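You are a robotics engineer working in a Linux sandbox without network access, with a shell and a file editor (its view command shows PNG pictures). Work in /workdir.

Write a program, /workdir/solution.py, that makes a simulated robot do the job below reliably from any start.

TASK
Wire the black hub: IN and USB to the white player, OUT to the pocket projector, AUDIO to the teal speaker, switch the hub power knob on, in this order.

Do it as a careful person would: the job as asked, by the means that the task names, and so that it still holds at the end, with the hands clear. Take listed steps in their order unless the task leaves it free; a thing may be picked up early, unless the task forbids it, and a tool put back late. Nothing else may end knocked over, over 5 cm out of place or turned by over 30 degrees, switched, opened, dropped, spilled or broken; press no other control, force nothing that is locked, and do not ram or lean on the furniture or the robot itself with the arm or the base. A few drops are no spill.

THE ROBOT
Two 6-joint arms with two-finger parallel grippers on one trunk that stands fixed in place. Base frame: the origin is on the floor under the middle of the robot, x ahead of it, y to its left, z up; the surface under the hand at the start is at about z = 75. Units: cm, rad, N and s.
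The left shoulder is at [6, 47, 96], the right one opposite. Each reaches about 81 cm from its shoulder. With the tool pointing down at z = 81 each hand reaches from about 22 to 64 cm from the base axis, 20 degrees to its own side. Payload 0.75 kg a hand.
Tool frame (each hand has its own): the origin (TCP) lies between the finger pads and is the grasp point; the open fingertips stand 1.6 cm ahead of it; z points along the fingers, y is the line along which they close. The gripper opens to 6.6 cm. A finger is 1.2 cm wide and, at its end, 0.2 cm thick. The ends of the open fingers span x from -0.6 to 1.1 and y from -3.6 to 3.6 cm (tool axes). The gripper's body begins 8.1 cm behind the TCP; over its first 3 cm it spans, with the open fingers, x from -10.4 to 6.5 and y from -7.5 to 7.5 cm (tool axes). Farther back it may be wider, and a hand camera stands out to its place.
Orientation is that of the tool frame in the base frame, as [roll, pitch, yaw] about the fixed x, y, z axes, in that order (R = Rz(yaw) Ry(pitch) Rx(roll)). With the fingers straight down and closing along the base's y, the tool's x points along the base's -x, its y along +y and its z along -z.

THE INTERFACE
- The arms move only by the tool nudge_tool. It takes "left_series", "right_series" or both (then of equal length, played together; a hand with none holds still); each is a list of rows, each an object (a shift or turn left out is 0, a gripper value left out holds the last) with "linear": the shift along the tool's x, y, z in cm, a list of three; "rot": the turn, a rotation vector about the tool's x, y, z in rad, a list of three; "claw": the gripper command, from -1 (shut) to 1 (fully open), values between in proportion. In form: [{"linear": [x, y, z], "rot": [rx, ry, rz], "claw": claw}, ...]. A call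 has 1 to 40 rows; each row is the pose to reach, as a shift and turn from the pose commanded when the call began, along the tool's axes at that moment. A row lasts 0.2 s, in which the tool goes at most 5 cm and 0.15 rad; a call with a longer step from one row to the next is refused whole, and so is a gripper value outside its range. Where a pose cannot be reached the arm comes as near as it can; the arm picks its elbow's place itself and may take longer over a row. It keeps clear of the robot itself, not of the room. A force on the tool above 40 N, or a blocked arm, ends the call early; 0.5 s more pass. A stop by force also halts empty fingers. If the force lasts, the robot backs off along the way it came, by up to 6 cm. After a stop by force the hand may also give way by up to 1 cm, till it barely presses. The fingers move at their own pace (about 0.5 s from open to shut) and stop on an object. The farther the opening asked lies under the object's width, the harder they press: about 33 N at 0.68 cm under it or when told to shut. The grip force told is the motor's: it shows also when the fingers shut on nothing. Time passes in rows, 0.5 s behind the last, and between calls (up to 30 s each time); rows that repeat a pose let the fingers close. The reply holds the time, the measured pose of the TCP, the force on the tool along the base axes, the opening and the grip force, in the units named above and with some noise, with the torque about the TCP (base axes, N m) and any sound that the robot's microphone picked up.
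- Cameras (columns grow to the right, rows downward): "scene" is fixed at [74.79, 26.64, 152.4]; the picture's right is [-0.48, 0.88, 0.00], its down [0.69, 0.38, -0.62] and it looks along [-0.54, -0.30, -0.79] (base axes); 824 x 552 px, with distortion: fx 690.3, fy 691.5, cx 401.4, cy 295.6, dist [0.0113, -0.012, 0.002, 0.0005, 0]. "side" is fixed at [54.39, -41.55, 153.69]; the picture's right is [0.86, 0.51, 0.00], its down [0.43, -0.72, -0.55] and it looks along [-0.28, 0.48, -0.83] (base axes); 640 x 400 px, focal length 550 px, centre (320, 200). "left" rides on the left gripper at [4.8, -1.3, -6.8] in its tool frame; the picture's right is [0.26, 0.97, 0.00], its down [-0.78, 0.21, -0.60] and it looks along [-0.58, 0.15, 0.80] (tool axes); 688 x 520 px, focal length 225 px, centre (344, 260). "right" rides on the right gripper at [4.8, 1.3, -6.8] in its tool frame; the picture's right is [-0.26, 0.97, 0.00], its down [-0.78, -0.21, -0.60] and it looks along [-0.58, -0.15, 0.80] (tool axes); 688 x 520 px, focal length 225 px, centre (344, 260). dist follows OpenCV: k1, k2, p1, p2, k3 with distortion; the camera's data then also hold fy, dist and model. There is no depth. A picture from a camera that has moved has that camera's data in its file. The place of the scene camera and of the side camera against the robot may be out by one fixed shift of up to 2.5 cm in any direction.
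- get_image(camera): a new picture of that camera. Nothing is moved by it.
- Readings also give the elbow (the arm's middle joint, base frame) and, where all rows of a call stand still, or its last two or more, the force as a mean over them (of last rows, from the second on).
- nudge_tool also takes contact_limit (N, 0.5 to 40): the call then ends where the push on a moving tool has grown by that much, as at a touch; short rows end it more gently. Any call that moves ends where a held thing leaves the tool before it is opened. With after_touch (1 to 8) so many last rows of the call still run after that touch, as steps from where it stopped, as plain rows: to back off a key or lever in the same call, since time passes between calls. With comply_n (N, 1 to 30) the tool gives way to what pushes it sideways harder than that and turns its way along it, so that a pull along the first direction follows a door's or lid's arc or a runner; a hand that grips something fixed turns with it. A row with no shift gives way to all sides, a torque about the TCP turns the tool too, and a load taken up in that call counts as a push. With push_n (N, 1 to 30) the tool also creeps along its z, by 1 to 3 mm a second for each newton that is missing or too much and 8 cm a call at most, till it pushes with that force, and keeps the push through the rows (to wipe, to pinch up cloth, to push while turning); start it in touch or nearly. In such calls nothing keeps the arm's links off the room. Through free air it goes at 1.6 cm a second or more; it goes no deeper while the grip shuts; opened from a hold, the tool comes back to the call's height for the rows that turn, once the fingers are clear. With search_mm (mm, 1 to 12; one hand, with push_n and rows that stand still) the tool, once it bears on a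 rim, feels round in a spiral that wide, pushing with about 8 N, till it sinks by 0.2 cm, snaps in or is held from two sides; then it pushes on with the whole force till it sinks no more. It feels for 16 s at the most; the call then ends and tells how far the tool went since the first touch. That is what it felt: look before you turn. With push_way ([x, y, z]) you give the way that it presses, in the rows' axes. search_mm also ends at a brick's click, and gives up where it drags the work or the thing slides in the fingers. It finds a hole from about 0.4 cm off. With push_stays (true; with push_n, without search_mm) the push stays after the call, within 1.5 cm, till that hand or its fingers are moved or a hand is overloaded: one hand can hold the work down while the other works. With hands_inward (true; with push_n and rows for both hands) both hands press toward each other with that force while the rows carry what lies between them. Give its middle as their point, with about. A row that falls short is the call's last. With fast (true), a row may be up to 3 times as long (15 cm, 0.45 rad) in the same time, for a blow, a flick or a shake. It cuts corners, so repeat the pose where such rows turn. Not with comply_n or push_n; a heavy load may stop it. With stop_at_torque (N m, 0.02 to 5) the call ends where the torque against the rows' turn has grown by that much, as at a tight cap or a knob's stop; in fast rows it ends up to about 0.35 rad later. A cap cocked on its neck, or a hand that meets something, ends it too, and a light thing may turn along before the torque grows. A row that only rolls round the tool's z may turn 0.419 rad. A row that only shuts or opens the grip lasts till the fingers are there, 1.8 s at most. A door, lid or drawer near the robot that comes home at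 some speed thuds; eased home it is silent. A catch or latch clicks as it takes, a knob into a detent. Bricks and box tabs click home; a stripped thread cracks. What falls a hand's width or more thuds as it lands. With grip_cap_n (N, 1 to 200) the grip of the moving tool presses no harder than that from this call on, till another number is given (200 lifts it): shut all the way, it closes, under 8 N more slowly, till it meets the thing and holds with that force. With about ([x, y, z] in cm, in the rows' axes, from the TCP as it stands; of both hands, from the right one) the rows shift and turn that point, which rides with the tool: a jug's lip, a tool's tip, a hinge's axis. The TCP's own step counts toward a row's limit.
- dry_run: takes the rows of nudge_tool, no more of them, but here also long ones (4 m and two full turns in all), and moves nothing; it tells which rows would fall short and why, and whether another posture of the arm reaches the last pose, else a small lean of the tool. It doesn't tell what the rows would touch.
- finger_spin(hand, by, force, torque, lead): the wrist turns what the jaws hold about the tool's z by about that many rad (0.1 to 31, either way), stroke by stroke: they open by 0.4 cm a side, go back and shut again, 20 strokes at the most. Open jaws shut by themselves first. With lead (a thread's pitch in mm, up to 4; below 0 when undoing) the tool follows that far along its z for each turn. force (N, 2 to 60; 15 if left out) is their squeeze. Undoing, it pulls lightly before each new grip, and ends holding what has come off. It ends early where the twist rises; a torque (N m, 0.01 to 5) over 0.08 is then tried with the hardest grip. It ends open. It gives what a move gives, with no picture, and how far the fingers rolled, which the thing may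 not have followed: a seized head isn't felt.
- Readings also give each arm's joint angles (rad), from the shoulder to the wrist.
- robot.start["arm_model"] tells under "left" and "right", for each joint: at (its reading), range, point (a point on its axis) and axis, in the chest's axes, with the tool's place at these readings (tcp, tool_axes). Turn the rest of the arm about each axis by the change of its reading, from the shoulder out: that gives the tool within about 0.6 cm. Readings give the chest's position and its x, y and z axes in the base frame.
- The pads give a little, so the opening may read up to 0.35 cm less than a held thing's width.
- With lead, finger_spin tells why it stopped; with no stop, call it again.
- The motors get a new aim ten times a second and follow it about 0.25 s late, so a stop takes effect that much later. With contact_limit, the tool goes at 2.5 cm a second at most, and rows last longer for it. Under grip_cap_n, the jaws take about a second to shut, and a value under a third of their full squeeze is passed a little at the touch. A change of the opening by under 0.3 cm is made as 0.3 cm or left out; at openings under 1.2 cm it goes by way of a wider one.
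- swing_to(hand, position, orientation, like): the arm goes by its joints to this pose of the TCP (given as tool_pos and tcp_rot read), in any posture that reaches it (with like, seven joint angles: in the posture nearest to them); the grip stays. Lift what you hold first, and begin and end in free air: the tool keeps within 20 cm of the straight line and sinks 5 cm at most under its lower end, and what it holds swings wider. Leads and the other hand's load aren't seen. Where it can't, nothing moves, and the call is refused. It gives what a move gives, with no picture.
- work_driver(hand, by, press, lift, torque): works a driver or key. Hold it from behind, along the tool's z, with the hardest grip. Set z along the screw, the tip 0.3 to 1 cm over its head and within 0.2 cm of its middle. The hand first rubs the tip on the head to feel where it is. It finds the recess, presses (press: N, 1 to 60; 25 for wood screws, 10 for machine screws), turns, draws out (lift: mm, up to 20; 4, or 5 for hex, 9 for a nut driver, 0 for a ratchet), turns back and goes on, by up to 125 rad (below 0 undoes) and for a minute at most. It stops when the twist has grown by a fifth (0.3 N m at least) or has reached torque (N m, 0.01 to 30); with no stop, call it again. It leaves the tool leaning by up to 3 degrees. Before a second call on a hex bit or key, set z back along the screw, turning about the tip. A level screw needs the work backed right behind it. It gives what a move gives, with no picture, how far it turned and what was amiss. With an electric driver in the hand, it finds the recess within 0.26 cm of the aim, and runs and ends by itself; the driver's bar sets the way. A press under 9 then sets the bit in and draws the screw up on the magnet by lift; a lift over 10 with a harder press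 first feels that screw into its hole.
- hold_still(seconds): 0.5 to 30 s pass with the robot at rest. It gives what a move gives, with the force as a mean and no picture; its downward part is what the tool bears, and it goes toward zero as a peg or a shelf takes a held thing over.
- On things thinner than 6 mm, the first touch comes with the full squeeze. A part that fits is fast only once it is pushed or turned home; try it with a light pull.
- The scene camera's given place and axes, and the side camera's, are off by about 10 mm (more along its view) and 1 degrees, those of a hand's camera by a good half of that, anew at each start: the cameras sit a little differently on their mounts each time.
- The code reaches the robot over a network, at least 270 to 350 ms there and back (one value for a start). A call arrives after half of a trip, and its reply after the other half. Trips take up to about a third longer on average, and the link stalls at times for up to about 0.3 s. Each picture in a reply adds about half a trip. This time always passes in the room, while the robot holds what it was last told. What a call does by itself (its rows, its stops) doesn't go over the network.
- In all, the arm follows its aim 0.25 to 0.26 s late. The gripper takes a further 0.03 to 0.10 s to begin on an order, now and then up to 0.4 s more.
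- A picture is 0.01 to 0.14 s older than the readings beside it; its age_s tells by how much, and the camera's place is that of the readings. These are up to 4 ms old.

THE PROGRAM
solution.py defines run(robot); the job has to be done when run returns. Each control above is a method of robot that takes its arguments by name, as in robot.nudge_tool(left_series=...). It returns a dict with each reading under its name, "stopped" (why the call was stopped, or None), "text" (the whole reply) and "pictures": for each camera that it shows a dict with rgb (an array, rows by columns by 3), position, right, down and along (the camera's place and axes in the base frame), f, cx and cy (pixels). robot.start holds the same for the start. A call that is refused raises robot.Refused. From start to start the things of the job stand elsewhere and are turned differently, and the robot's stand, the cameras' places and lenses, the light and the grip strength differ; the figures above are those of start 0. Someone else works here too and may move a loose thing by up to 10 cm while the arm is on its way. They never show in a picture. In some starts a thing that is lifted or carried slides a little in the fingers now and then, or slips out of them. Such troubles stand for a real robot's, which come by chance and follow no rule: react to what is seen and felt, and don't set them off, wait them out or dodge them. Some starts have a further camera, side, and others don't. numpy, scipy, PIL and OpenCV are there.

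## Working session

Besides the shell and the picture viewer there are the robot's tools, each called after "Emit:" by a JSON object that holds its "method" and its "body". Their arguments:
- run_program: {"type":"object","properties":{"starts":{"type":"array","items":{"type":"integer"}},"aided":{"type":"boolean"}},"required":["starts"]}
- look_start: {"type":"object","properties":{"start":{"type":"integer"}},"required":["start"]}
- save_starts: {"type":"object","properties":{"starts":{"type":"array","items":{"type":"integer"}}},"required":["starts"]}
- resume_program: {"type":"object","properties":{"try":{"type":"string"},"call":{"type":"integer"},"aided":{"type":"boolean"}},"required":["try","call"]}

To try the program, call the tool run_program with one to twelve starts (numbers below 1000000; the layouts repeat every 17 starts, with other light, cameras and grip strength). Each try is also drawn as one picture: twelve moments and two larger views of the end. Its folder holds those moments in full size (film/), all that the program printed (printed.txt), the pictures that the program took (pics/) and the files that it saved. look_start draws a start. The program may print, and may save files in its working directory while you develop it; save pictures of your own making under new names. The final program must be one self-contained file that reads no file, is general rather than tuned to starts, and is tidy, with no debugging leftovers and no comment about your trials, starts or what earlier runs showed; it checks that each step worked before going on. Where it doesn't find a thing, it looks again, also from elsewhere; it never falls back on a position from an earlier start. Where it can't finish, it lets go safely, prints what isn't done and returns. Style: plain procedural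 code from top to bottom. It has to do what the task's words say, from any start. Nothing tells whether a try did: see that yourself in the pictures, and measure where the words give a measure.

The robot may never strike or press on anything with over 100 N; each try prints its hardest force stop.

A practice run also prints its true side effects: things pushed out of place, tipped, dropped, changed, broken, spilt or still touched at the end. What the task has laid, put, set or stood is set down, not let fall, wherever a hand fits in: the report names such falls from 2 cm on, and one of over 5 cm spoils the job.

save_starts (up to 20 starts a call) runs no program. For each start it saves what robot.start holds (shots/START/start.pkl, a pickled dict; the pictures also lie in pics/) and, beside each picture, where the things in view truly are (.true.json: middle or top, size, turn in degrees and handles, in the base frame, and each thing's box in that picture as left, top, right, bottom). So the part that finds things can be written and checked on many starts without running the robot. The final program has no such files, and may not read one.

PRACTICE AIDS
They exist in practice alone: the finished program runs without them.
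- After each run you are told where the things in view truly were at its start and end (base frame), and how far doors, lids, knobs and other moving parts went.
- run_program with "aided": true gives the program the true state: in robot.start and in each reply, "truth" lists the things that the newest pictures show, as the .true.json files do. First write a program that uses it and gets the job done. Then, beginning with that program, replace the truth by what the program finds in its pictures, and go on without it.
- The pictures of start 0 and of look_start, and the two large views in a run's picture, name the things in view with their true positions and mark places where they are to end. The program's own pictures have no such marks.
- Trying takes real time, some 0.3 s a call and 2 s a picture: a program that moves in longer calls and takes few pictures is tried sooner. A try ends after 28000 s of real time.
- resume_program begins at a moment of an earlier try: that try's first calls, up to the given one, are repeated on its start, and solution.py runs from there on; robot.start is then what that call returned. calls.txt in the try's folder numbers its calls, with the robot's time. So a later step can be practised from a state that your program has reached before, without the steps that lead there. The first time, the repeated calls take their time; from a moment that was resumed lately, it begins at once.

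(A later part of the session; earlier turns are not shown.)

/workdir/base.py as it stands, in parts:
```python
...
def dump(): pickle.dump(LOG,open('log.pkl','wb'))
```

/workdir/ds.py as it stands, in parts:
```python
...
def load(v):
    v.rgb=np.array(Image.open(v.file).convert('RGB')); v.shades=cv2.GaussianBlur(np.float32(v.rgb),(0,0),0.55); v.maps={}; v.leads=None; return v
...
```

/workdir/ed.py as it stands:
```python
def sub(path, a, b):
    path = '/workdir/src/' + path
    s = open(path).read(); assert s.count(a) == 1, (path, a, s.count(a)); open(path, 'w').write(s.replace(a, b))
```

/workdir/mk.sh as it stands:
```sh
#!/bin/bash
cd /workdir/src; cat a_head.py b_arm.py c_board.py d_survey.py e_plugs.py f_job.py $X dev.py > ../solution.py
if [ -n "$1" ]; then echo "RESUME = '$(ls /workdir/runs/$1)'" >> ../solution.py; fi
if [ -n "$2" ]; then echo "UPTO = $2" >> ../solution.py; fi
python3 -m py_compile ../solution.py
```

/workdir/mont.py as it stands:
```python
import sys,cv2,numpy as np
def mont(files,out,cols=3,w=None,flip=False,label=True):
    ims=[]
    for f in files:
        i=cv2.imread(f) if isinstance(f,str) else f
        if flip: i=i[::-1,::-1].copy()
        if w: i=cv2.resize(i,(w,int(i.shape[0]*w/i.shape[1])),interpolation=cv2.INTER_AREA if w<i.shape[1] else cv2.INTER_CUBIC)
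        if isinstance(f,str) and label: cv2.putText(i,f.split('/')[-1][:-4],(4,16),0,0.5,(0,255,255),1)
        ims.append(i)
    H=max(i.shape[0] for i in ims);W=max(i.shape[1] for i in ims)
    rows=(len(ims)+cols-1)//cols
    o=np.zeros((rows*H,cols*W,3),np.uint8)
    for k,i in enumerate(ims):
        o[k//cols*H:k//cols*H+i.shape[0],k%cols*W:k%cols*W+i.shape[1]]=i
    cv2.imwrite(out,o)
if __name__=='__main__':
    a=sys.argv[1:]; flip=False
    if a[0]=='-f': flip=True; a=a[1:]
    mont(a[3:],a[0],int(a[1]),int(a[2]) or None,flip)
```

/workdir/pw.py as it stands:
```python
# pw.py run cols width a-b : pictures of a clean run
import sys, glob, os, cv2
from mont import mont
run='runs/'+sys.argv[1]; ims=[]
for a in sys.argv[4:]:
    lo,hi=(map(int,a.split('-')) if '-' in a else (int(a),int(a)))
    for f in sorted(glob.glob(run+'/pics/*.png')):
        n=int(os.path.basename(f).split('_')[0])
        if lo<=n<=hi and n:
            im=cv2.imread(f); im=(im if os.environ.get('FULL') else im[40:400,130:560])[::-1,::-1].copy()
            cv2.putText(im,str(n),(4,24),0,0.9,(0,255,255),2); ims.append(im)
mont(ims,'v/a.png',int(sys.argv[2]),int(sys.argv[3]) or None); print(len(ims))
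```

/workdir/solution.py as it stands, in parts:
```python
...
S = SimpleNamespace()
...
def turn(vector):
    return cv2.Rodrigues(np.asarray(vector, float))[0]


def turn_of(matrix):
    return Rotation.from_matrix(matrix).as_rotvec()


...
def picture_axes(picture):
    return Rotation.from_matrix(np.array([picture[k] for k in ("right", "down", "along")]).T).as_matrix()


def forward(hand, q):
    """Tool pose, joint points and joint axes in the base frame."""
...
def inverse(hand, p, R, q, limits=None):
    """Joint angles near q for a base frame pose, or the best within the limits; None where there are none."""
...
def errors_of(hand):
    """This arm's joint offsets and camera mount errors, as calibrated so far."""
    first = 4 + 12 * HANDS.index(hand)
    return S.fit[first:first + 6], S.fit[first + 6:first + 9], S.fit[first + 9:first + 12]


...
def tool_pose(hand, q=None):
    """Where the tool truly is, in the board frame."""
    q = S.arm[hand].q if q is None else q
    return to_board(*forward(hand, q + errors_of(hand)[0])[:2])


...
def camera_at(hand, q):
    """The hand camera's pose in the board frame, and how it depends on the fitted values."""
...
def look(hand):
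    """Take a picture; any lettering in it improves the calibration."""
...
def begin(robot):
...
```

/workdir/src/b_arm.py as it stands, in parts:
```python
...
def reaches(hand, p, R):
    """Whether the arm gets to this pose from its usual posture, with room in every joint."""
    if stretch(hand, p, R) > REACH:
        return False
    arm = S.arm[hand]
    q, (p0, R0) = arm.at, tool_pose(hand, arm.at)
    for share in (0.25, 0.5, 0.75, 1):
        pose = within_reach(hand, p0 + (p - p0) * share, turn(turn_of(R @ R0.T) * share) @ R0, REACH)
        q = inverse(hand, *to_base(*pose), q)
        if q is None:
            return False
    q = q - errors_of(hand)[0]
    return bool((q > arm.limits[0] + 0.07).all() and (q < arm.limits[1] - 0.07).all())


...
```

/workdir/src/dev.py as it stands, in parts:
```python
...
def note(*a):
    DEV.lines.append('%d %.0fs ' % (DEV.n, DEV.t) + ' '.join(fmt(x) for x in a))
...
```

View /workdir/v/a.png

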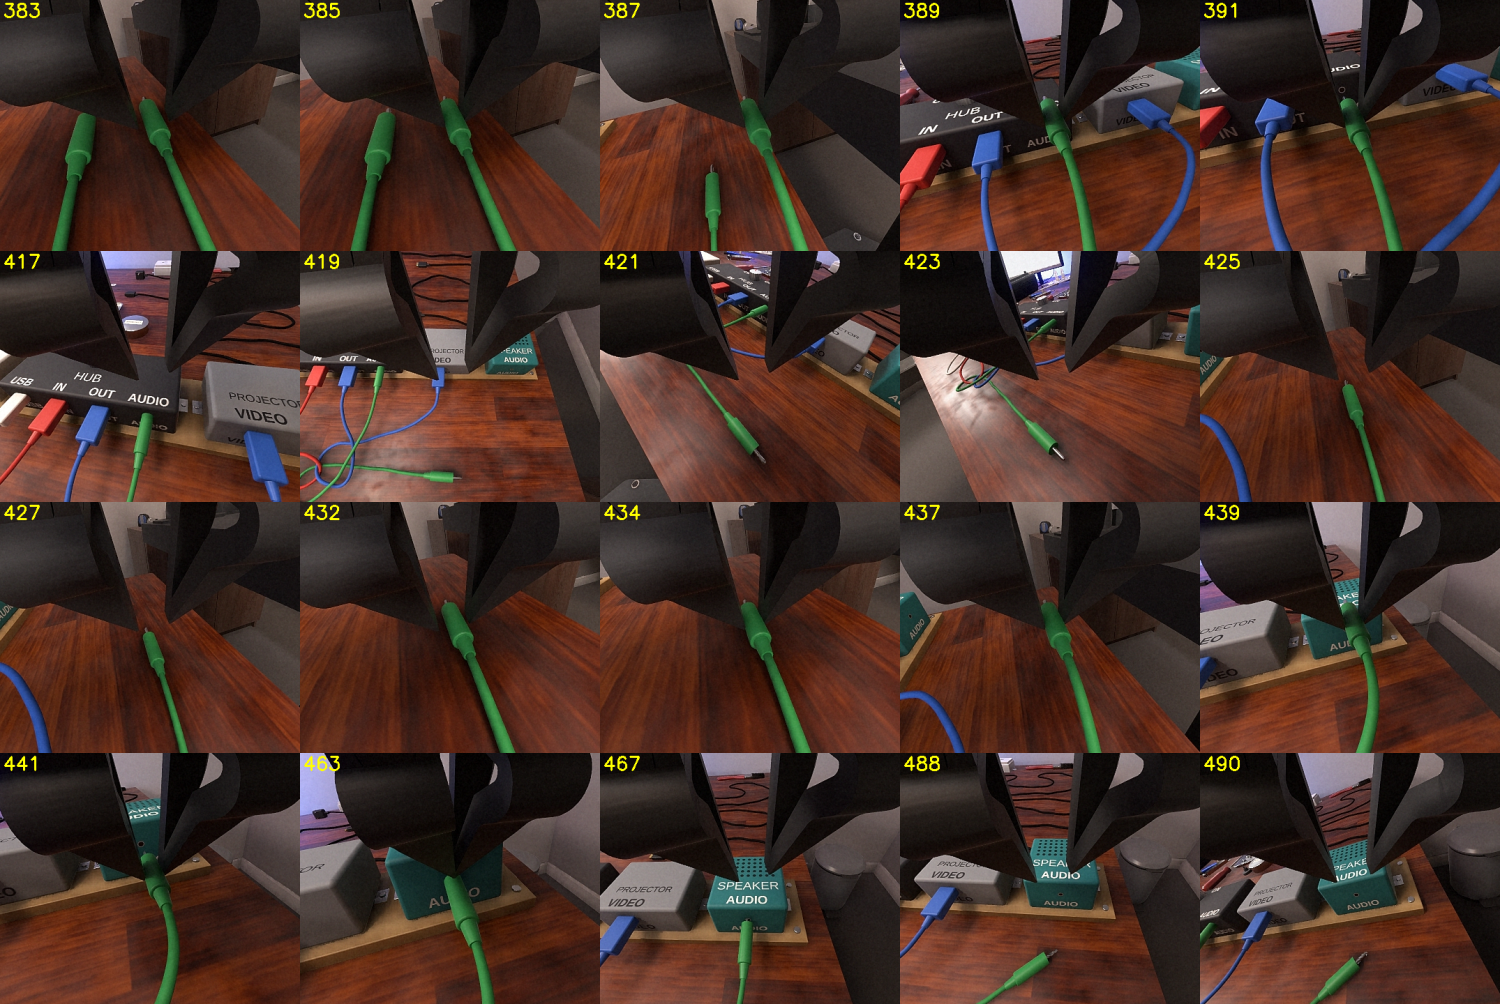

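```bash
cd /workdir && python3 pw.py 035_start349 5 300 492-560; sed -n 400,450p runs/035_start349/calls.txt | tr '\n' ';'
```

```text
24
400 673.3 s nudge_tool;401 674.6 s nudge_tool;402 675.9 s nudge_tool;403 677.3 s nudge_tool;404 678.6 s nudge_tool;405 680.0 s nudge_tool;406 681.5 s nudge_tool;407 683.0 s nudge_tool;408 684.5 s nudge_tool;409 686.0 s nudge_tool;410 687.6 s nudge_tool;411 689.0 s nudge_tool;412 692.1 s nudge_tool;413 693.6 s nudge_tool;414 696.6 s nudge_tool;415 697.1 s get_image;416 698.6 s nudge_tool;417 700.5 s nudge_tool;418 702.6 s nudge_tool;419 703.0 s get_image;420 705.8 s nudge_tool;421 707.4 s nudge_tool;422 708.7 s nudge_tool;423 710.1 s nudge_tool;424 711.4 s nudge_tool;425 712.6 s nudge_tool;426 714.2 s nudge_tool;427 715.8 s nudge_tool;428 718.9 s nudge_tool;429 720.4 s nudge_tool;430 724.0 s nudge_tool;431 727.1 s nudge_tool;432 730.2 s nudge_tool;433 733.3 s nudge_tool;434 734.9 s nudge_tool;435 736.2 s nudge_tool;436 738.1 s nudge_tool;437 739.4 s nudge_tool;438 741.9 s nudge_tool;439 742.2 s get_image;440 744.5 s nudge_tool;441 744.9 s get_image;442 747.8 s nudge_tool;443 748.2 s get_image;444 751.1 s nudge_tool;445 751.5 s get_image;446 754.7 s nudge_tool;447 755.1 s get_image;448 757.8 s nudge_tool;449 758.1 s get_image;450 764.9 s nudge_tool;
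```

View /workdir/v/a.png

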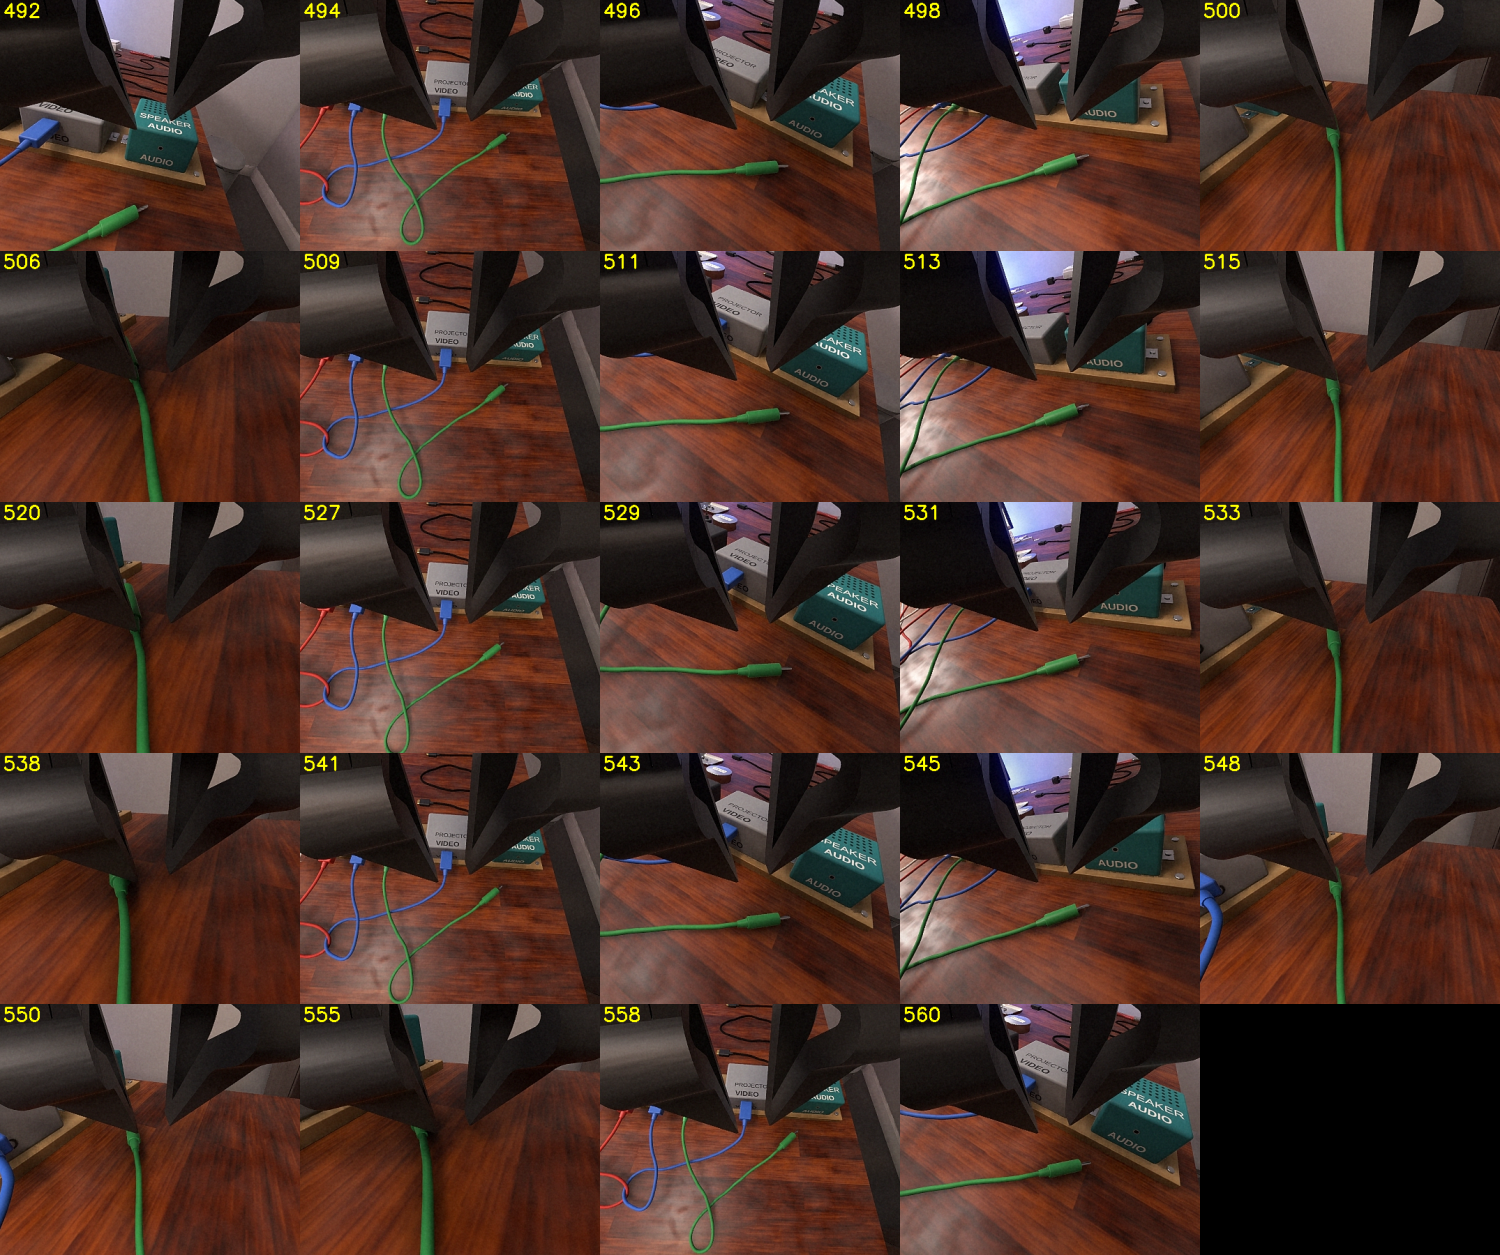

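Emit:
{"method": "save_starts", "body": {"starts": [349,351]}}

```text
shots/349: start.pkl, pics/000_scene.true.json, pics/000_right.true.json, pics/000_left.true.json, pics/000_side.true.json
shots/351: start.pkl, pics/000_scene.true.json, pics/000_right.true.json, pics/000_left.true.json, pics/000_side.true.json
```

```bash
cd /workdir && cat runs/035_start349/pics/500_right.json; cat ds.py; ls runs/035_start351/pics/*.png | tail -120 | xargs -n1 basename | cut -c1-3 | tr '\n' ' '
```

```text
{"position": [33.5, -8.91, 85.65], "right": [0.9682, 0.2413, 0.0668], "down": [0.0867, -0.5733, 0.8147], "along": [0.2349, -0.783, -0.576], "f": 224.8, "cx": 344.0, "cy": 260.0, "age_s": 0.043}import pickle, glob, numpy as np, cv2, sys, os
from PIL import Image
def load_src(*files):
    g={}; g['note']=lambda *a:None; g['keep']=lambda v:None
    exec(''.join(open('/workdir/src/'+f).read() for f in files), g); return g
from types import SimpleNamespace as NS
np.set_printoptions(precision=2,suppress=True,linewidth=200)
def load(v):
    v.rgb=np.array(Image.open(v.file).convert('RGB')); v.shades=cv2.GaussianBlur(np.float32(v.rgb),(0,0),0.55); v.maps={}; v.leads=None; return v
def views(run, lazy=False):
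    d=pickle.load(open(run+'/dev.pkl','rb'))
    files=[f for f in sorted(glob.glob(run+'/pics/*.png'), key=lambda f:int(os.path.basename(f).split('_')[0])) if f.endswith(('left.png','right.png')) and not os.path.basename(f).startswith('000')]
    files=files[-len(d['views']):]
    tr=d['start'].get('truth'); knob=[u for u in tr if 'knob' in u['name']][0]['centre'] if tr else None
    out=[]
    for v,f in zip(d['views'],files):
        v=NS(**v); v.file=f; v.run=run; assert v.hand in f, (v.hand,f)
        if not lazy: load(v)
        v.plugs=[(t['name'].split()[0],np.array(t['centre'])-[knob[0]-5.2,knob[1],75],np.radians(t['yaw']+90),t.get('tilt')) for t in (v.truth or []) if t['name'].endswith('plug') and t['name'].split()[0] in('red','white','blue','green')]
        out.append(v)
    return out
262 264 266 268 274 276 278 280 282 306 308 310 312 315 320 322 324 326 328 350 353 355 357 359 361 366 368 371 373 375 394 412 431 449 468 486 504 530 532 534 536 538 540 543 545 547 550 552 554 556 558 560 562 564 567 569 571 573 575 577 579 581 583 585 591 593 595 597 599 616 634 651 669 686 704 729 731 734 736 738 740 742 744 746 748 750 752 754 756 758 761 763 765 767 769 771 773 775 777 779 781 783 785 787 789 792 794 796 798 800 802 804 806 808 810 812 814 816 818 821 
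```

View /workdir/runs/035_start351/film.png

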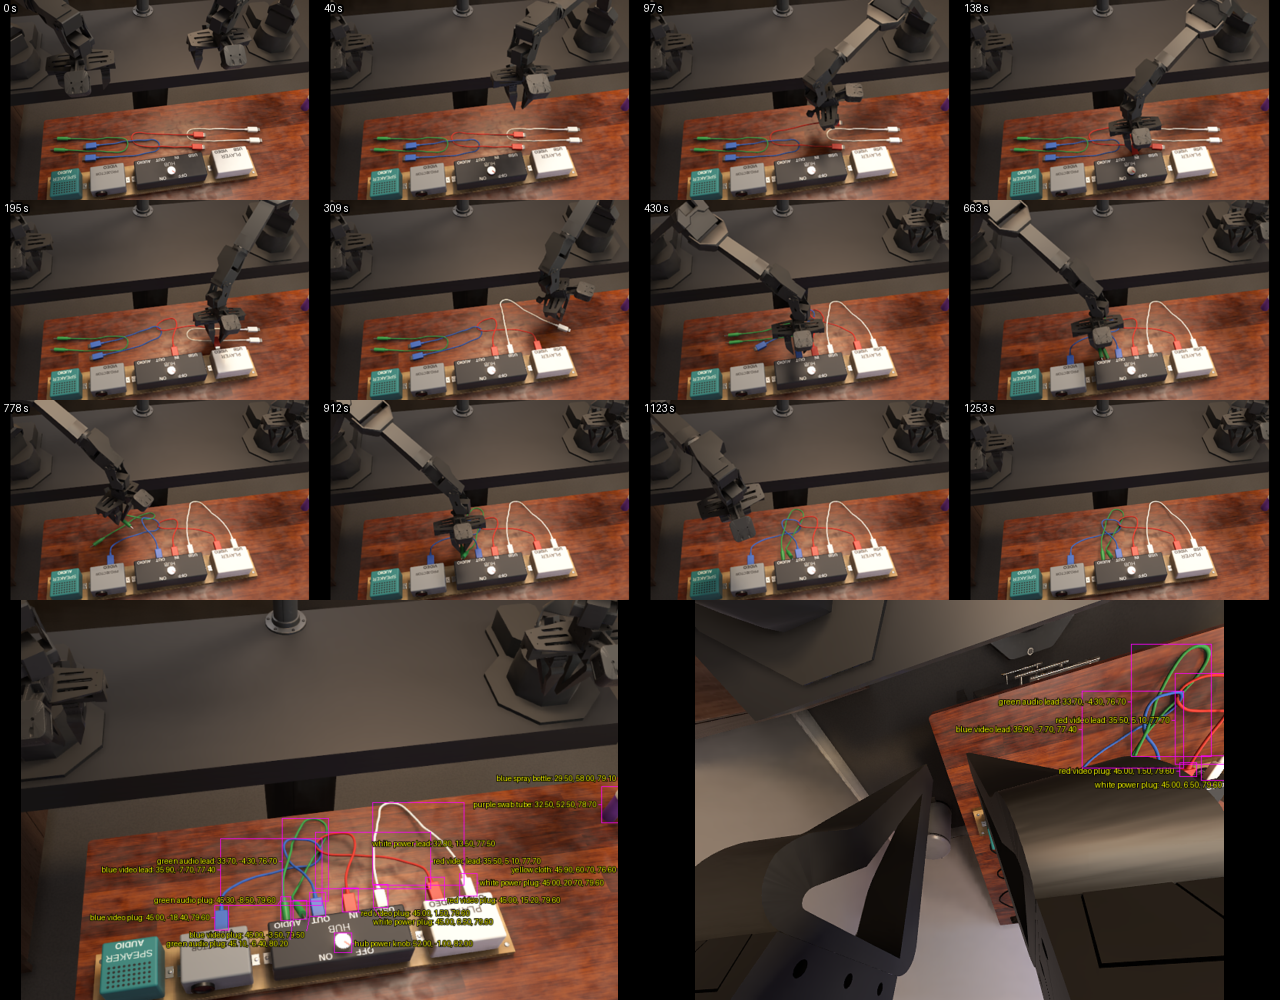

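```bash
cd /workdir && python3 pw.py 035_start351 6 250 357-375 394 412 449 504 530-540 577-599 616 651 704 729-742
```

```text
38
```

View /workdir/v/a.png

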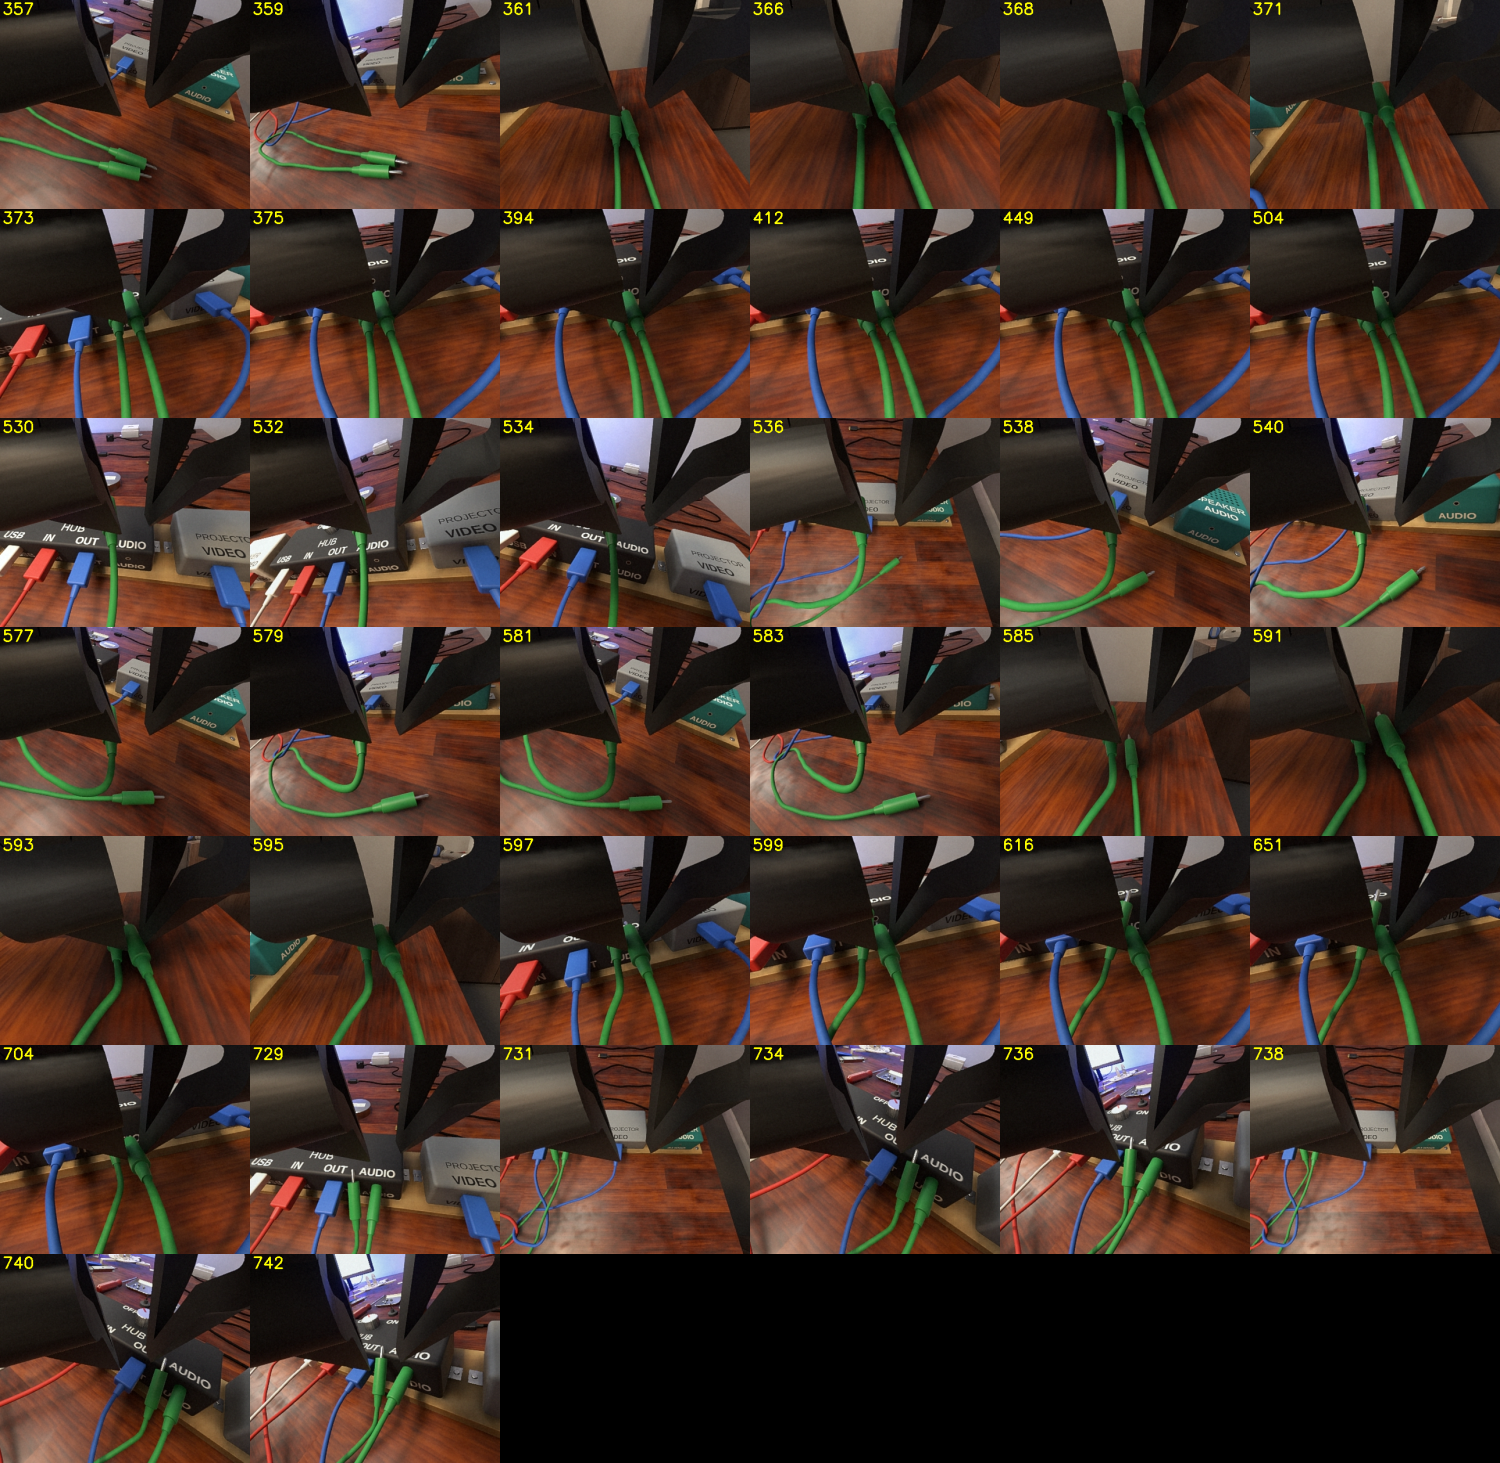

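```bash
cd /workdir && cat > rp.py <<'E'
# rp.py run start : replay the calibration of a clean run from its pictures
import sys, glob, os, json, pickle, numpy as np
from PIL import Image
from types import SimpleNamespace as NS
np.set_printoptions(precision=2,suppress=True,linewidth=200)
run='runs/'+sys.argv[1]
g={}; exec(open(os.environ.get('SRC',run+'/solution.py')).read(), g); globals().update(g)
run='runs/'+sys.argv[1]
start=pickle.load(open('shots/%s/start.pkl'%sys.argv[1].split('start')[1],'rb'))
files=[f for f in sorted(glob.glob(run+'/pics/*.png'), key=lambda f:int(os.path.basename(f).split('_')[0])) if not os.path.basename(f).startswith('000')]
class R_:
    def get_image(s,camera): return {'pictures':{camera:s.pic}}
r=R_(); r.start=start; begin(r)
S.guess[:2]=S.fit[:2]=48,-2
out=[]
for f in files:
    hand='left' if 'left' in f else 'right'
    r.pic={k:(np.array(v) if isinstance(v,list) else v) for k,v in json.load(open(f[:-3]+'json')).items()}
    r.pic['rgb']=np.array(Image.open(f).convert('RGB'))
    arm=S.arm[hand]
    Rr=picture_axes(r.pic)@arm.eye_axes.T; pp=r.pic['position']-Rr@arm.eye
    q=arm.at; p0,R0=forward(hand,q)[:2]
    for s in np.linspace(0.1,1,10):
        qq=inverse(hand,p0+(pp-p0)*s,turn(turn_of(Rr@R0.T)*s)@R0,q); q=q if qq is None else qq
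    arm.q=q
    n=len(S.sightings); p,Rc,_=camera_at(hand,q)
    v=look(hand); N=int(os.path.basename(f).split('_')[0])
    out.append(dict(n=N,hand=hand,q=arm.q,fit=S.fit.copy(),file=f,p=v.p,R=v.R,f=v.f,centre=v.centre,tool=tool_pose(hand),seen=S.sightings[-1] if len(S.sightings)>n else None))
    if len(S.sightings)>n:
        c,w=S.sightings[-1][2:]
        m=np.r_[c.p-v.p,turn_of(c.R@v.R.T)]
        out[-1]['line']='%d %s off %s %s chi %.0f | offs %s shift %s'%(N,hand[0],c.p-p,np.degrees(turn_of(c.R@Rc.T)),m@w@m,np.degrees(errors_of(hand)[0]),errors_of(hand)[1])
pickle.dump(out,open(run+'/rp.pkl','wb'))
for o in out:
    if 'line' in o and o['hand']==sys.argv[2] and o['n']>=int(sys.argv[3]): print(o['line'])
E
python3 rp.py 035_start349 right 0 | awk 'NR<=3 || NR%2==0' | cut -c1-170
```

```text
275 r off [-0.83 -0.68  0.08] [-6.2  -3.31  4.42] chi 0 | offs [ 1.61 -0.24 -0.06 -6.72  2.77 -2.61] shift [ 0.27  0.24 -0.25]
278 r off [-0.29 -0.16 -0.03] [-0.47 -0.36  0.69] chi 0 | offs [ 1.48 -0.15  0.13 -7.71  1.82 -3.16] shift [ 0.43  0.55 -0.5 ]
280 r off [ 0.06 -0.08 -0.03] [ 0.15 -0.28 -0.47] chi 2 | offs [ 1.41  0.15 -0.04 -7.34  1.66 -3.31] shift [ 0.45  0.46 -0.65]
324 r off [-0.03  0.04 -0.01] [-0.02  0.01 -0.14] chi 2 | offs [ 1.43  0.08 -0.   -7.38  1.63 -3.26] shift [ 0.45  0.48 -0.64]
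328 r off [-0.01 -0.01 -0.07] [ 0.1  -0.24 -0.03] chi 2 | offs [ 1.42  0.22 -0.14 -7.39  1.62 -3.35] shift [ 0.47  0.47 -0.66]
344 r off [-0.02 -0.2  -0.01] [-0.14 -0.22  0.04] chi 14 | offs [ 1.56  0.29  0.11 -7.22  1.77 -3.39] shift [ 0.24  0.24 -0.73]
369 r off [-0.06  0.02 -0.11] [ 0.   -0.14 -0.18] chi 10 | offs [ 1.57  0.36  0.03 -7.27  1.75 -3.38] shift [ 0.25  0.25 -0.72]
373 r off [ 0.   -0.01 -0.03] [-0.13 -0.01  0.04] chi 3 | offs [ 1.54  0.37  0.05 -7.27  1.73 -3.38] shift [ 0.28  0.26 -0.72]
378 r off [-0.1  -0.08  0.06] [-0.38 -0.2  -0.18] chi 13 | offs [ 1.61  0.33  0.18 -7.29  1.74 -3.28] shift [ 0.22  0.22 -0.71]
389 r off [ 0.   -0.04 -0.1 ] [-0.11 -0.21  0.03] chi 10 | offs [ 1.59  0.37  0.16 -7.29  1.77 -3.31] shift [ 0.21  0.23 -0.7 ]
417 r off [-0.07  0.01 -0.05] [ 0.04 -0.11 -0.13] chi 6 | offs [ 1.57  0.45  0.09 -7.29  1.78 -3.34] shift [ 0.21  0.23 -0.71]
421 r off [-0.01 -0.02 -0.04] [-0.08 -0.04  0.09] chi 3 | offs [ 1.56  0.45  0.11 -7.27  1.77 -3.36] shift [ 0.22  0.23 -0.69]
439 r off [-0.04 -0.    0.06] [-0.13 -0.26  0.09] chi 14 | offs [ 1.56  0.5   0.08 -7.29  1.75 -3.37] shift [ 0.21  0.23 -0.7 ]
467 r off [-0.08  0.02  0.07] [ 0.05 -0.43  0.04] chi 27 | offs [ 1.55  0.55  0.05 -7.29  1.73 -3.39] shift [ 0.21  0.22 -0.71]
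490 r off [-0.02  0.03 -0.01] [-0.06 -0.45 -0.02] chi 15 | offs [ 1.54  0.6  -0.   -7.29  1.73 -3.41] shift [ 0.22  0.23 -0.7 ]
494 r off [-0.09  0.1   0.03] [ 0.06  0.05 -0.09] chi 12 | offs [ 1.54  0.61  0.01 -7.29  1.71 -3.42] shift [ 0.22  0.22 -0.67]
509 r off [-0.06  0.04  0.02] [ 0.14 -0.01 -0.07] chi 8 | offs [ 1.53  0.62  0.01 -7.28  1.7  -3.43] shift [ 0.23  0.22 -0.66]
527 r off [-0.07  0.1   0.02] [ 0.06  0.05 -0.11] chi 12 | offs [ 1.52  0.63  0.   -7.28  1.7  -3.44] shift [ 0.24  0.22 -0.65]
541 r off [-0.05  0.1   0.03] [ 0.05  0.04 -0.1 ] chi 10 | offs [ 1.52  0.64  0.01 -7.28  1.69 -3.44] shift [ 0.24  0.22 -0.65]
558 r off [-0.04  0.1   0.02] [ 0.04  0.05 -0.11] chi 10 | offs [ 1.51  0.64  0.   -7.28  1.69 -3.44] shift [ 0.24  0.22 -0.64]
567 r off [-0.05  0.09  0.01] [ 0.06  0.05 -0.09] chi 8 | offs [ 1.51  0.65  0.   -7.27  1.68 -3.44] shift [ 0.25  0.22 -0.64]
585 r off [-0.05  0.09  0.04] [ 0.07  0.07 -0.08] chi 9 | offs [ 1.51  0.66  0.   -7.27  1.67 -3.45] shift [ 0.25  0.22 -0.63]
600 r off [-0.06  0.1   0.02] [ 0.04  0.04 -0.09] chi 10 | offs [ 1.5   0.66  0.   -7.27  1.67 -3.45] shift [ 0.25  0.22 -0.63]
617 r off [-0.07  0.09  0.03] [ 0.06 -0.03 -0.09] chi 8 | offs [ 1.5   0.66  0.   -7.27  1.66 -3.45] shift [ 0.26  0.22 -0.62]
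621 r off [ 0.06 -0.03 -0.02] [-0.06 -0.19  0.01] chi 9 | offs [ 1.5   0.67 -0.01 -7.27  1.65 -3.46] shift [ 0.26  0.22 -0.62]
635 r off [-0.06  0.09  0.01] [ 0.01  0.   -0.09] chi 7 | offs [ 1.5   0.66  0.03 -7.25  1.65 -3.46] shift [ 0.25  0.22 -0.61]
639 r off [ 0.07  0.   -0.06] [-0.14 -0.14  0.02] chi 7 | offs [ 1.5   0.66  0.03 -7.25  1.64 -3.46] shift [ 0.25  0.22 -0.6 ]
654 r off [-0.01 -0.04 -0.04] [-0.07 -0.18  0.05] chi 3 | offs [ 1.5   0.67  0.03 -7.25  1.63 -3.46] shift [ 0.26  0.22 -0.6 ]
```

```bash
cd /workdir && python3 - <<'E'
import cv2,numpy as np
from mont import mont
ims=[]
for n in (361,366,368,371,530,536,585,616):
    im=cv2.imread('runs/035_start351/pics/%d_right.png'%n)[::-1,::-1]
    im=im[170:380,240:450].astype(float)
    im=np.uint8(np.clip((im/255)**0.55*255,0,255)); im=cv2.resize(im,(380,380),interpolation=cv2.INTER_CUBIC)
    cv2.putText(im,str(n),(4,24),0,0.9,(0,255,255),2); ims.append(im)
mont(ims,'v/a.png',4)
E
sed -i 's/^S.guess\[:2\]=S.fit\[:2\]=48,-2/kn=[t for t in json.load(open("shots\/%s\/pics\/000_scene.true.json"%sys.argv[1].split("start")[1])) if "knob" in t["name"]][0]["centre"]; S.guess[:2]=S.fit[:2]=kn[0]-5.15,kn[1]/' rp.py; head -c 300 shots/349/pics/000_scene.true.json; python3 rp.py 035_start349 right 0 | awk 'NR<=2 || NR%8==0' | cut -c1-170
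python3 - <<'E'
import pickle,numpy as np
from scipy.spatial.transform import Rotation as Ro
np.set_printoptions(precision=2,suppress=True,linewidth=200)
o=pickle.load(open('/workdir/runs/035_start349/rp.pkl','rb'))
for v in o:
    if v['hand']=='right' and v['n'] in (369,419,417,441,463,467,488,494,509,527,541,558,500,506,515,520): print(v['n'],v['tool'][0],np.degrees(Ro.from_matrix(v['tool'][1]@np.diag([-1,1,-1])).as_euler('xyz')),v['q'])
E
```

```text
{"time_s": 0.0, "things": [{"name": "red video lead", "centre": [38.3, 11.4, 75.4], "corners": [[41.7, 21.4, 75.6], [37.5, 22.0, 75.6], [35.7, 2.5, 75.2], [38.9, 2.9, 75.3]], "top_z": 75.6, "box": [335, 396, 500, 475]}, {"name": "red video plug", "centre": [42.0, 23.9, 75.6], "size": [2.0, 1.2, 5.3]369 [-3.21 -6.76 14.08] [ -0.14 -14.19  27.19] [0.92 0.88 0.74 0.01 1.27 0.57]
417 [-0.69 -8.66 13.94] [ -0.34 -13.96  25.75] [0.87 0.89 0.73 0.01 1.27 0.54]
419 [ -5.65 -19.08  22.54] [-0.07  9.03 14.56] [0.74 0.64 0.88 0.21 1.71 0.6 ]
441 [ -4.51 -30.71   5.87] [  0.4  -24.66   0.78] [ 0.7   0.38  2.03 -0.51  0.44  1.31]
463 [ -0.95 -30.77   6.67] [  1.26 -25.9    0.51] [ 0.64  0.42  1.93 -0.45  0.45  1.2 ]
467 [ -1.09 -31.69  14.22] [  0.01 -14.47  16.73] [0.54 0.29 1.76 0.03 0.81 0.4 ]
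488 [ -3.17 -30.33  13.38] [ -0.19 -12.31  19.08] [0.59 0.3  1.78 0.04 0.82 0.41]
494 [ -8.42 -18.05  21.82] [-0.75 10.39 17.21] [0.8  0.62 0.96 0.21 1.69 0.6 ]
500 [-10.25 -24.45   6.14] [ -1.91 -25.01 -51.88] [ 0.95  0.59  1.62 -0.32  1.11  2.19]
506 [ -7.76 -26.98   2.16] [ -1.5  -24.84 -51.6 ] [ 0.87  0.66  1.66 -0.37  0.98  2.19]
509 [ -8.42 -17.86  21.66] [-0.83 10.59 16.98] [0.8  0.63 0.95 0.21 1.7  0.61]
515 [-10.34 -24.59   6.2 ] [ -2.16 -24.89 -49.21] [ 0.95  0.58  1.64 -0.33  1.09  2.16]
520 [ -8.38 -26.04   2.12] [ -1.19 -24.87 -47.77] [ 0.9   0.65  1.68 -0.38  0.95  2.16]
527 [ -8.37 -17.9   21.67] [-0.5  10.29 17.25] [0.8  0.62 0.96 0.21 1.68 0.6 ]
541 [ -8.38 -17.89  21.78] [-0.39 10.46 17.21] [0.8  0.62 0.95 0.22 1.69 0.6 ]
558 [ -8.52 -17.92  21.62] [-0.75 10.38 17.21] [0.8  0.62 0.96 0.21 1.68 0.6 ]Traceback (most recent call last):
  File "/workdir/rp.py", line 14, in <module>
    kn=[t for t in json.load(open("shots/%s/pics/000_scene.true.json"%sys.argv[1].split("start")[1])) if "knob" in t["name"]][0]["centre"]; S.guess[:2]=S.fit[:2]=kn[0]-5.15,kn[1]
                                                                                                                   ~^^^^^^^^
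TypeError: string indices must be integers, not 'str'
```

View /workdir/v/a.png

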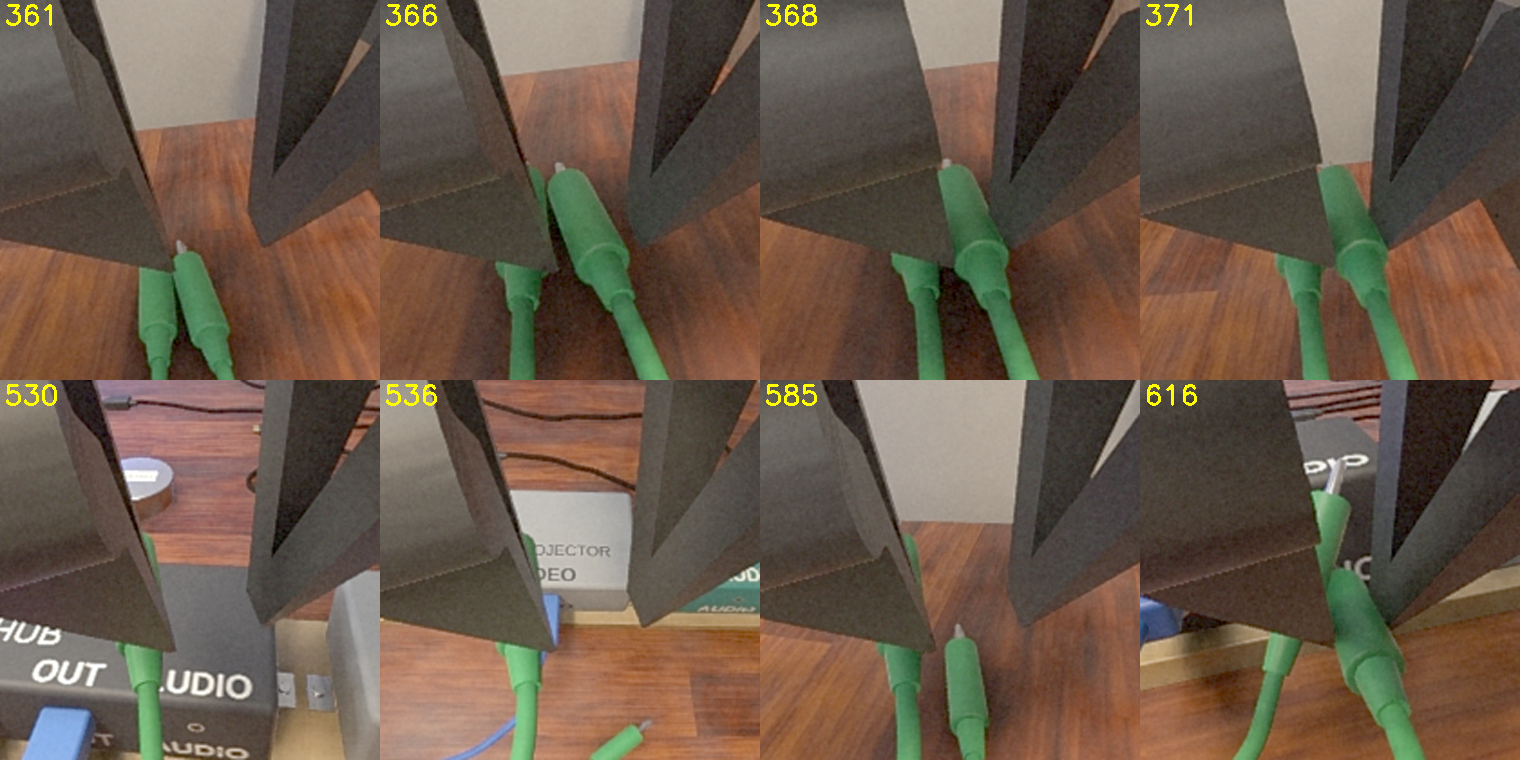

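```bash
cd /workdir && sed -i 's/true.json"%sys.argv\[1\].split("start")\[1\])) if/true.json"%sys.argv[1].split("start")[1]))["things"] if/' rp.py && cp solution.py final_v2.py && grep -n "unsure" -B3 -A3 src/b_arm.py | sed -n 14,70p; python3 - <<'E'
from ed import sub
sub('b_arm.py','''        return False
    if arm.unsure:
''','''        return False
    note("END", hand, (arm.q - end) * 1000, arm.unsure)
    if arm.unsure:
''')
E
./mk.sh
```

```text
176-    return True
177-
--
205-    aims, end = aims_along(hand, poses, step)
206-    if not send(hand, aims, opening):
207-        return False
208:    if arm.unsure:
209-        # After a stop the commanded pose is known only roughly; where the next moves end tells it.
210:        note('unsure', arm.unsure, 1000 * (arm.q - end))
211:        arm.command = forward(hand, aims[-1] + (arm.q - end) * arm.unsure / 6)[:2]
212:        arm.unsure -= 1
213-    return True
214-
215-
```

Emit:
{"method": "run_program", "body": {"starts": [349,351], "aided": true}}

```text
start 349: the program ran to its end; ended at 982 s after 583 calls; force stops 0; side effects: none; picture: runs/037_start349/film.png
truly, at the start (base frame, cm): red video lead middle [38.3, 11.4, 75.4]; red video plug middle [42.0, 23.9, 75.6], turned -7.0 degrees; red video plug middle [37.8, 24.4, 75.6], turned -7.0 degrees; white power lead middle [43.5, 24.1, 77.8]; white power plug middle [41.3, 36.6, 75.5], turned 31.0 degrees; white power plug middle [37.7, 34.4, 75.5], turned 31.0 degrees; blue video lead middle [39.8, -2.3, 75.4]; blue video plug middle [40.8, -15.3, 75.6], turned 176.0 degrees; blue video plug middle [36.7, -14.9, 75.6], turned 174.0 degrees; green audio lead middle [29.6, 2.1, 75.3]; green audio plug middle [30.9, -11.1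, 75.6], turned 177.0 degrees; green audio plug middle [26.7, -10.8, 75.6], turned 177.0 degrees; hub power knob middle [52.0, 9.0, 82.0], turned to 0.0 degrees (shut 0.0, open 90.0); video lead plug middle [62.0, -2.0, 75.5], turned 0.0 degrees
truly, at the end (base frame, cm): red video lead middle [35.4, 15.4, 77.6]; red video plug middle [45.0, 25.2, 79.6], turned -88.0 degrees; red video plug middle [45.0, 11.6, 79.6], turned -91.0 degrees; white power lead middle [35.8, 20.5, 77.8]; white power plug middle [45.0, 30.6, 79.7], turned -87.0 degrees; white power plug middle [45.0, 16.5, 79.6], turned -90.0 degrees; blue video lead middle [35.7, 2.5, 77.8]; blue video plug middle [45.0, -8.4, 79.6], turned -93.0 degrees; blue video plug middle [45.0, 6.5, 79.6], turned -89.0 degrees; green audio lead middle [35.7, -9.9, 77.5]; green audio plug middle [45.3, -21.4, 79.5], turned -92.0 degrees; green audio plug middle [45.3, 1.5, 79.6], turned -89.0 degrees; hub power knob middle [52.0, 9.0, 82.0], turned to 90.0 degrees (shut 0.0, open 90.0); purple swab tube middle [32.5, 62.5, 78.7], turned -90.0 degrees; blue spray bottle middle [29.5, 68.0, 79.1], turned -90.0 degrees
truly, parts that move: hub power knob turns from 0 (shut) to 90 (open) degrees: 0 at the start, 0 to 90 on the way, 90 at the end; focus ring turns from 0 (shut) to 120 (open) degrees: 20 at the start, 20 to 20 on the way, 20 at the end
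cpu 44

start 351: the program ran to its end; ended at 729 s after 435 calls; force stops 0; side effects: none; picture: runs/037_start351/film.png
truly, at the start (base frame, cm): red video lead middle [37.9, -2.1, 75.4]; red video plug middle [42.5, 9.7, 75.6], turned -9.0 degrees; red video plug middle [38.1, 11.2, 75.6], turned -10.0 degrees; white power lead middle [38.6, 17.2, 75.3]; white power plug middle [42.8, 29.5, 75.5], turned -10.0 degrees; white power plug middle [38.7, 30.2, 75.5], turned -10.0 degrees; blue video lead middle [39.5, -12.1, 75.4]; blue video plug middle [41.3, -25.0, 75.6], turned 176.0 degrees; blue video plug middle [36.9, -24.7, 75.6], turned 179.0 degrees; green audio lead middle [36.9, -21.9, 75.4]; green audio plug middle [36.8, -35.2, 75.6], turned 169.0 degrees; green audio plug middle [32.7, -34.3, 75.6], turned 171.0 degrees; hub power knob middle [52.0, -1.0, 82.0], turned to 0.0 degrees (shut 0.0, open 90.0); video lead plug middle [62.0, -12.1, 75.5], turned 0.0 degrees
truly, at the end (base frame, cm): red video lead middle [35.7, 5.0, 77.6]; red video plug middle [45.0, 15.3, 79.6], turned -89.0 degrees; red video plug middle [45.0, 1.5, 79.6], turned -90.0 degrees; white power lead middle [34.0, 13.4, 77.6]; white power plug middle [45.1, 20.7, 79.6], turned -90.0 degrees; white power plug middle [45.0, 6.5, 79.6], turned -91.0 degrees; blue video lead middle [36.1, -8.1, 77.7]; blue video plug middle [45.0, -18.5, 79.6], turned -91.0 degrees; blue video plug middle [45.0, -3.6, 79.6], turned -89.0 degrees; green audio lead middle [34.4, -17.9, 77.6]; green audio plug middle [45.3, -8.5, 79.6], turned -91.0 degrees; green audio plug middle [45.3, -31.5, 79.6], turned -90.0 degrees; hub power knob middle [52.0, -1.0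, 82.0], turned to 90.0 degrees (shut 0.0, open 90.0); purple swab tube middle [32.5, 52.5, 78.7], turned -90.0 degrees; blue spray bottle middle [29.5, 58.0, 79.1], turned -90.0 degrees; yellow cloth middle [45.9, 60.7, 76.6], its own corners [[45.9, 70.2, 75.1], [40.9, 62.6, 75.1], [41.4, 54.1, 76.1], [53.4, 64.7, 75.3]], 32% lying open
truly, parts that move: hub power knob turns from 0 (shut) to 90 (open) degrees: 0 at the start, 0 to 90 on the way, 90 at the end; focus ring turns from 0 (shut) to 120 (open) degrees: 20 at the start, 20 to 20 on the way, 20 at the end
cpu 32
```

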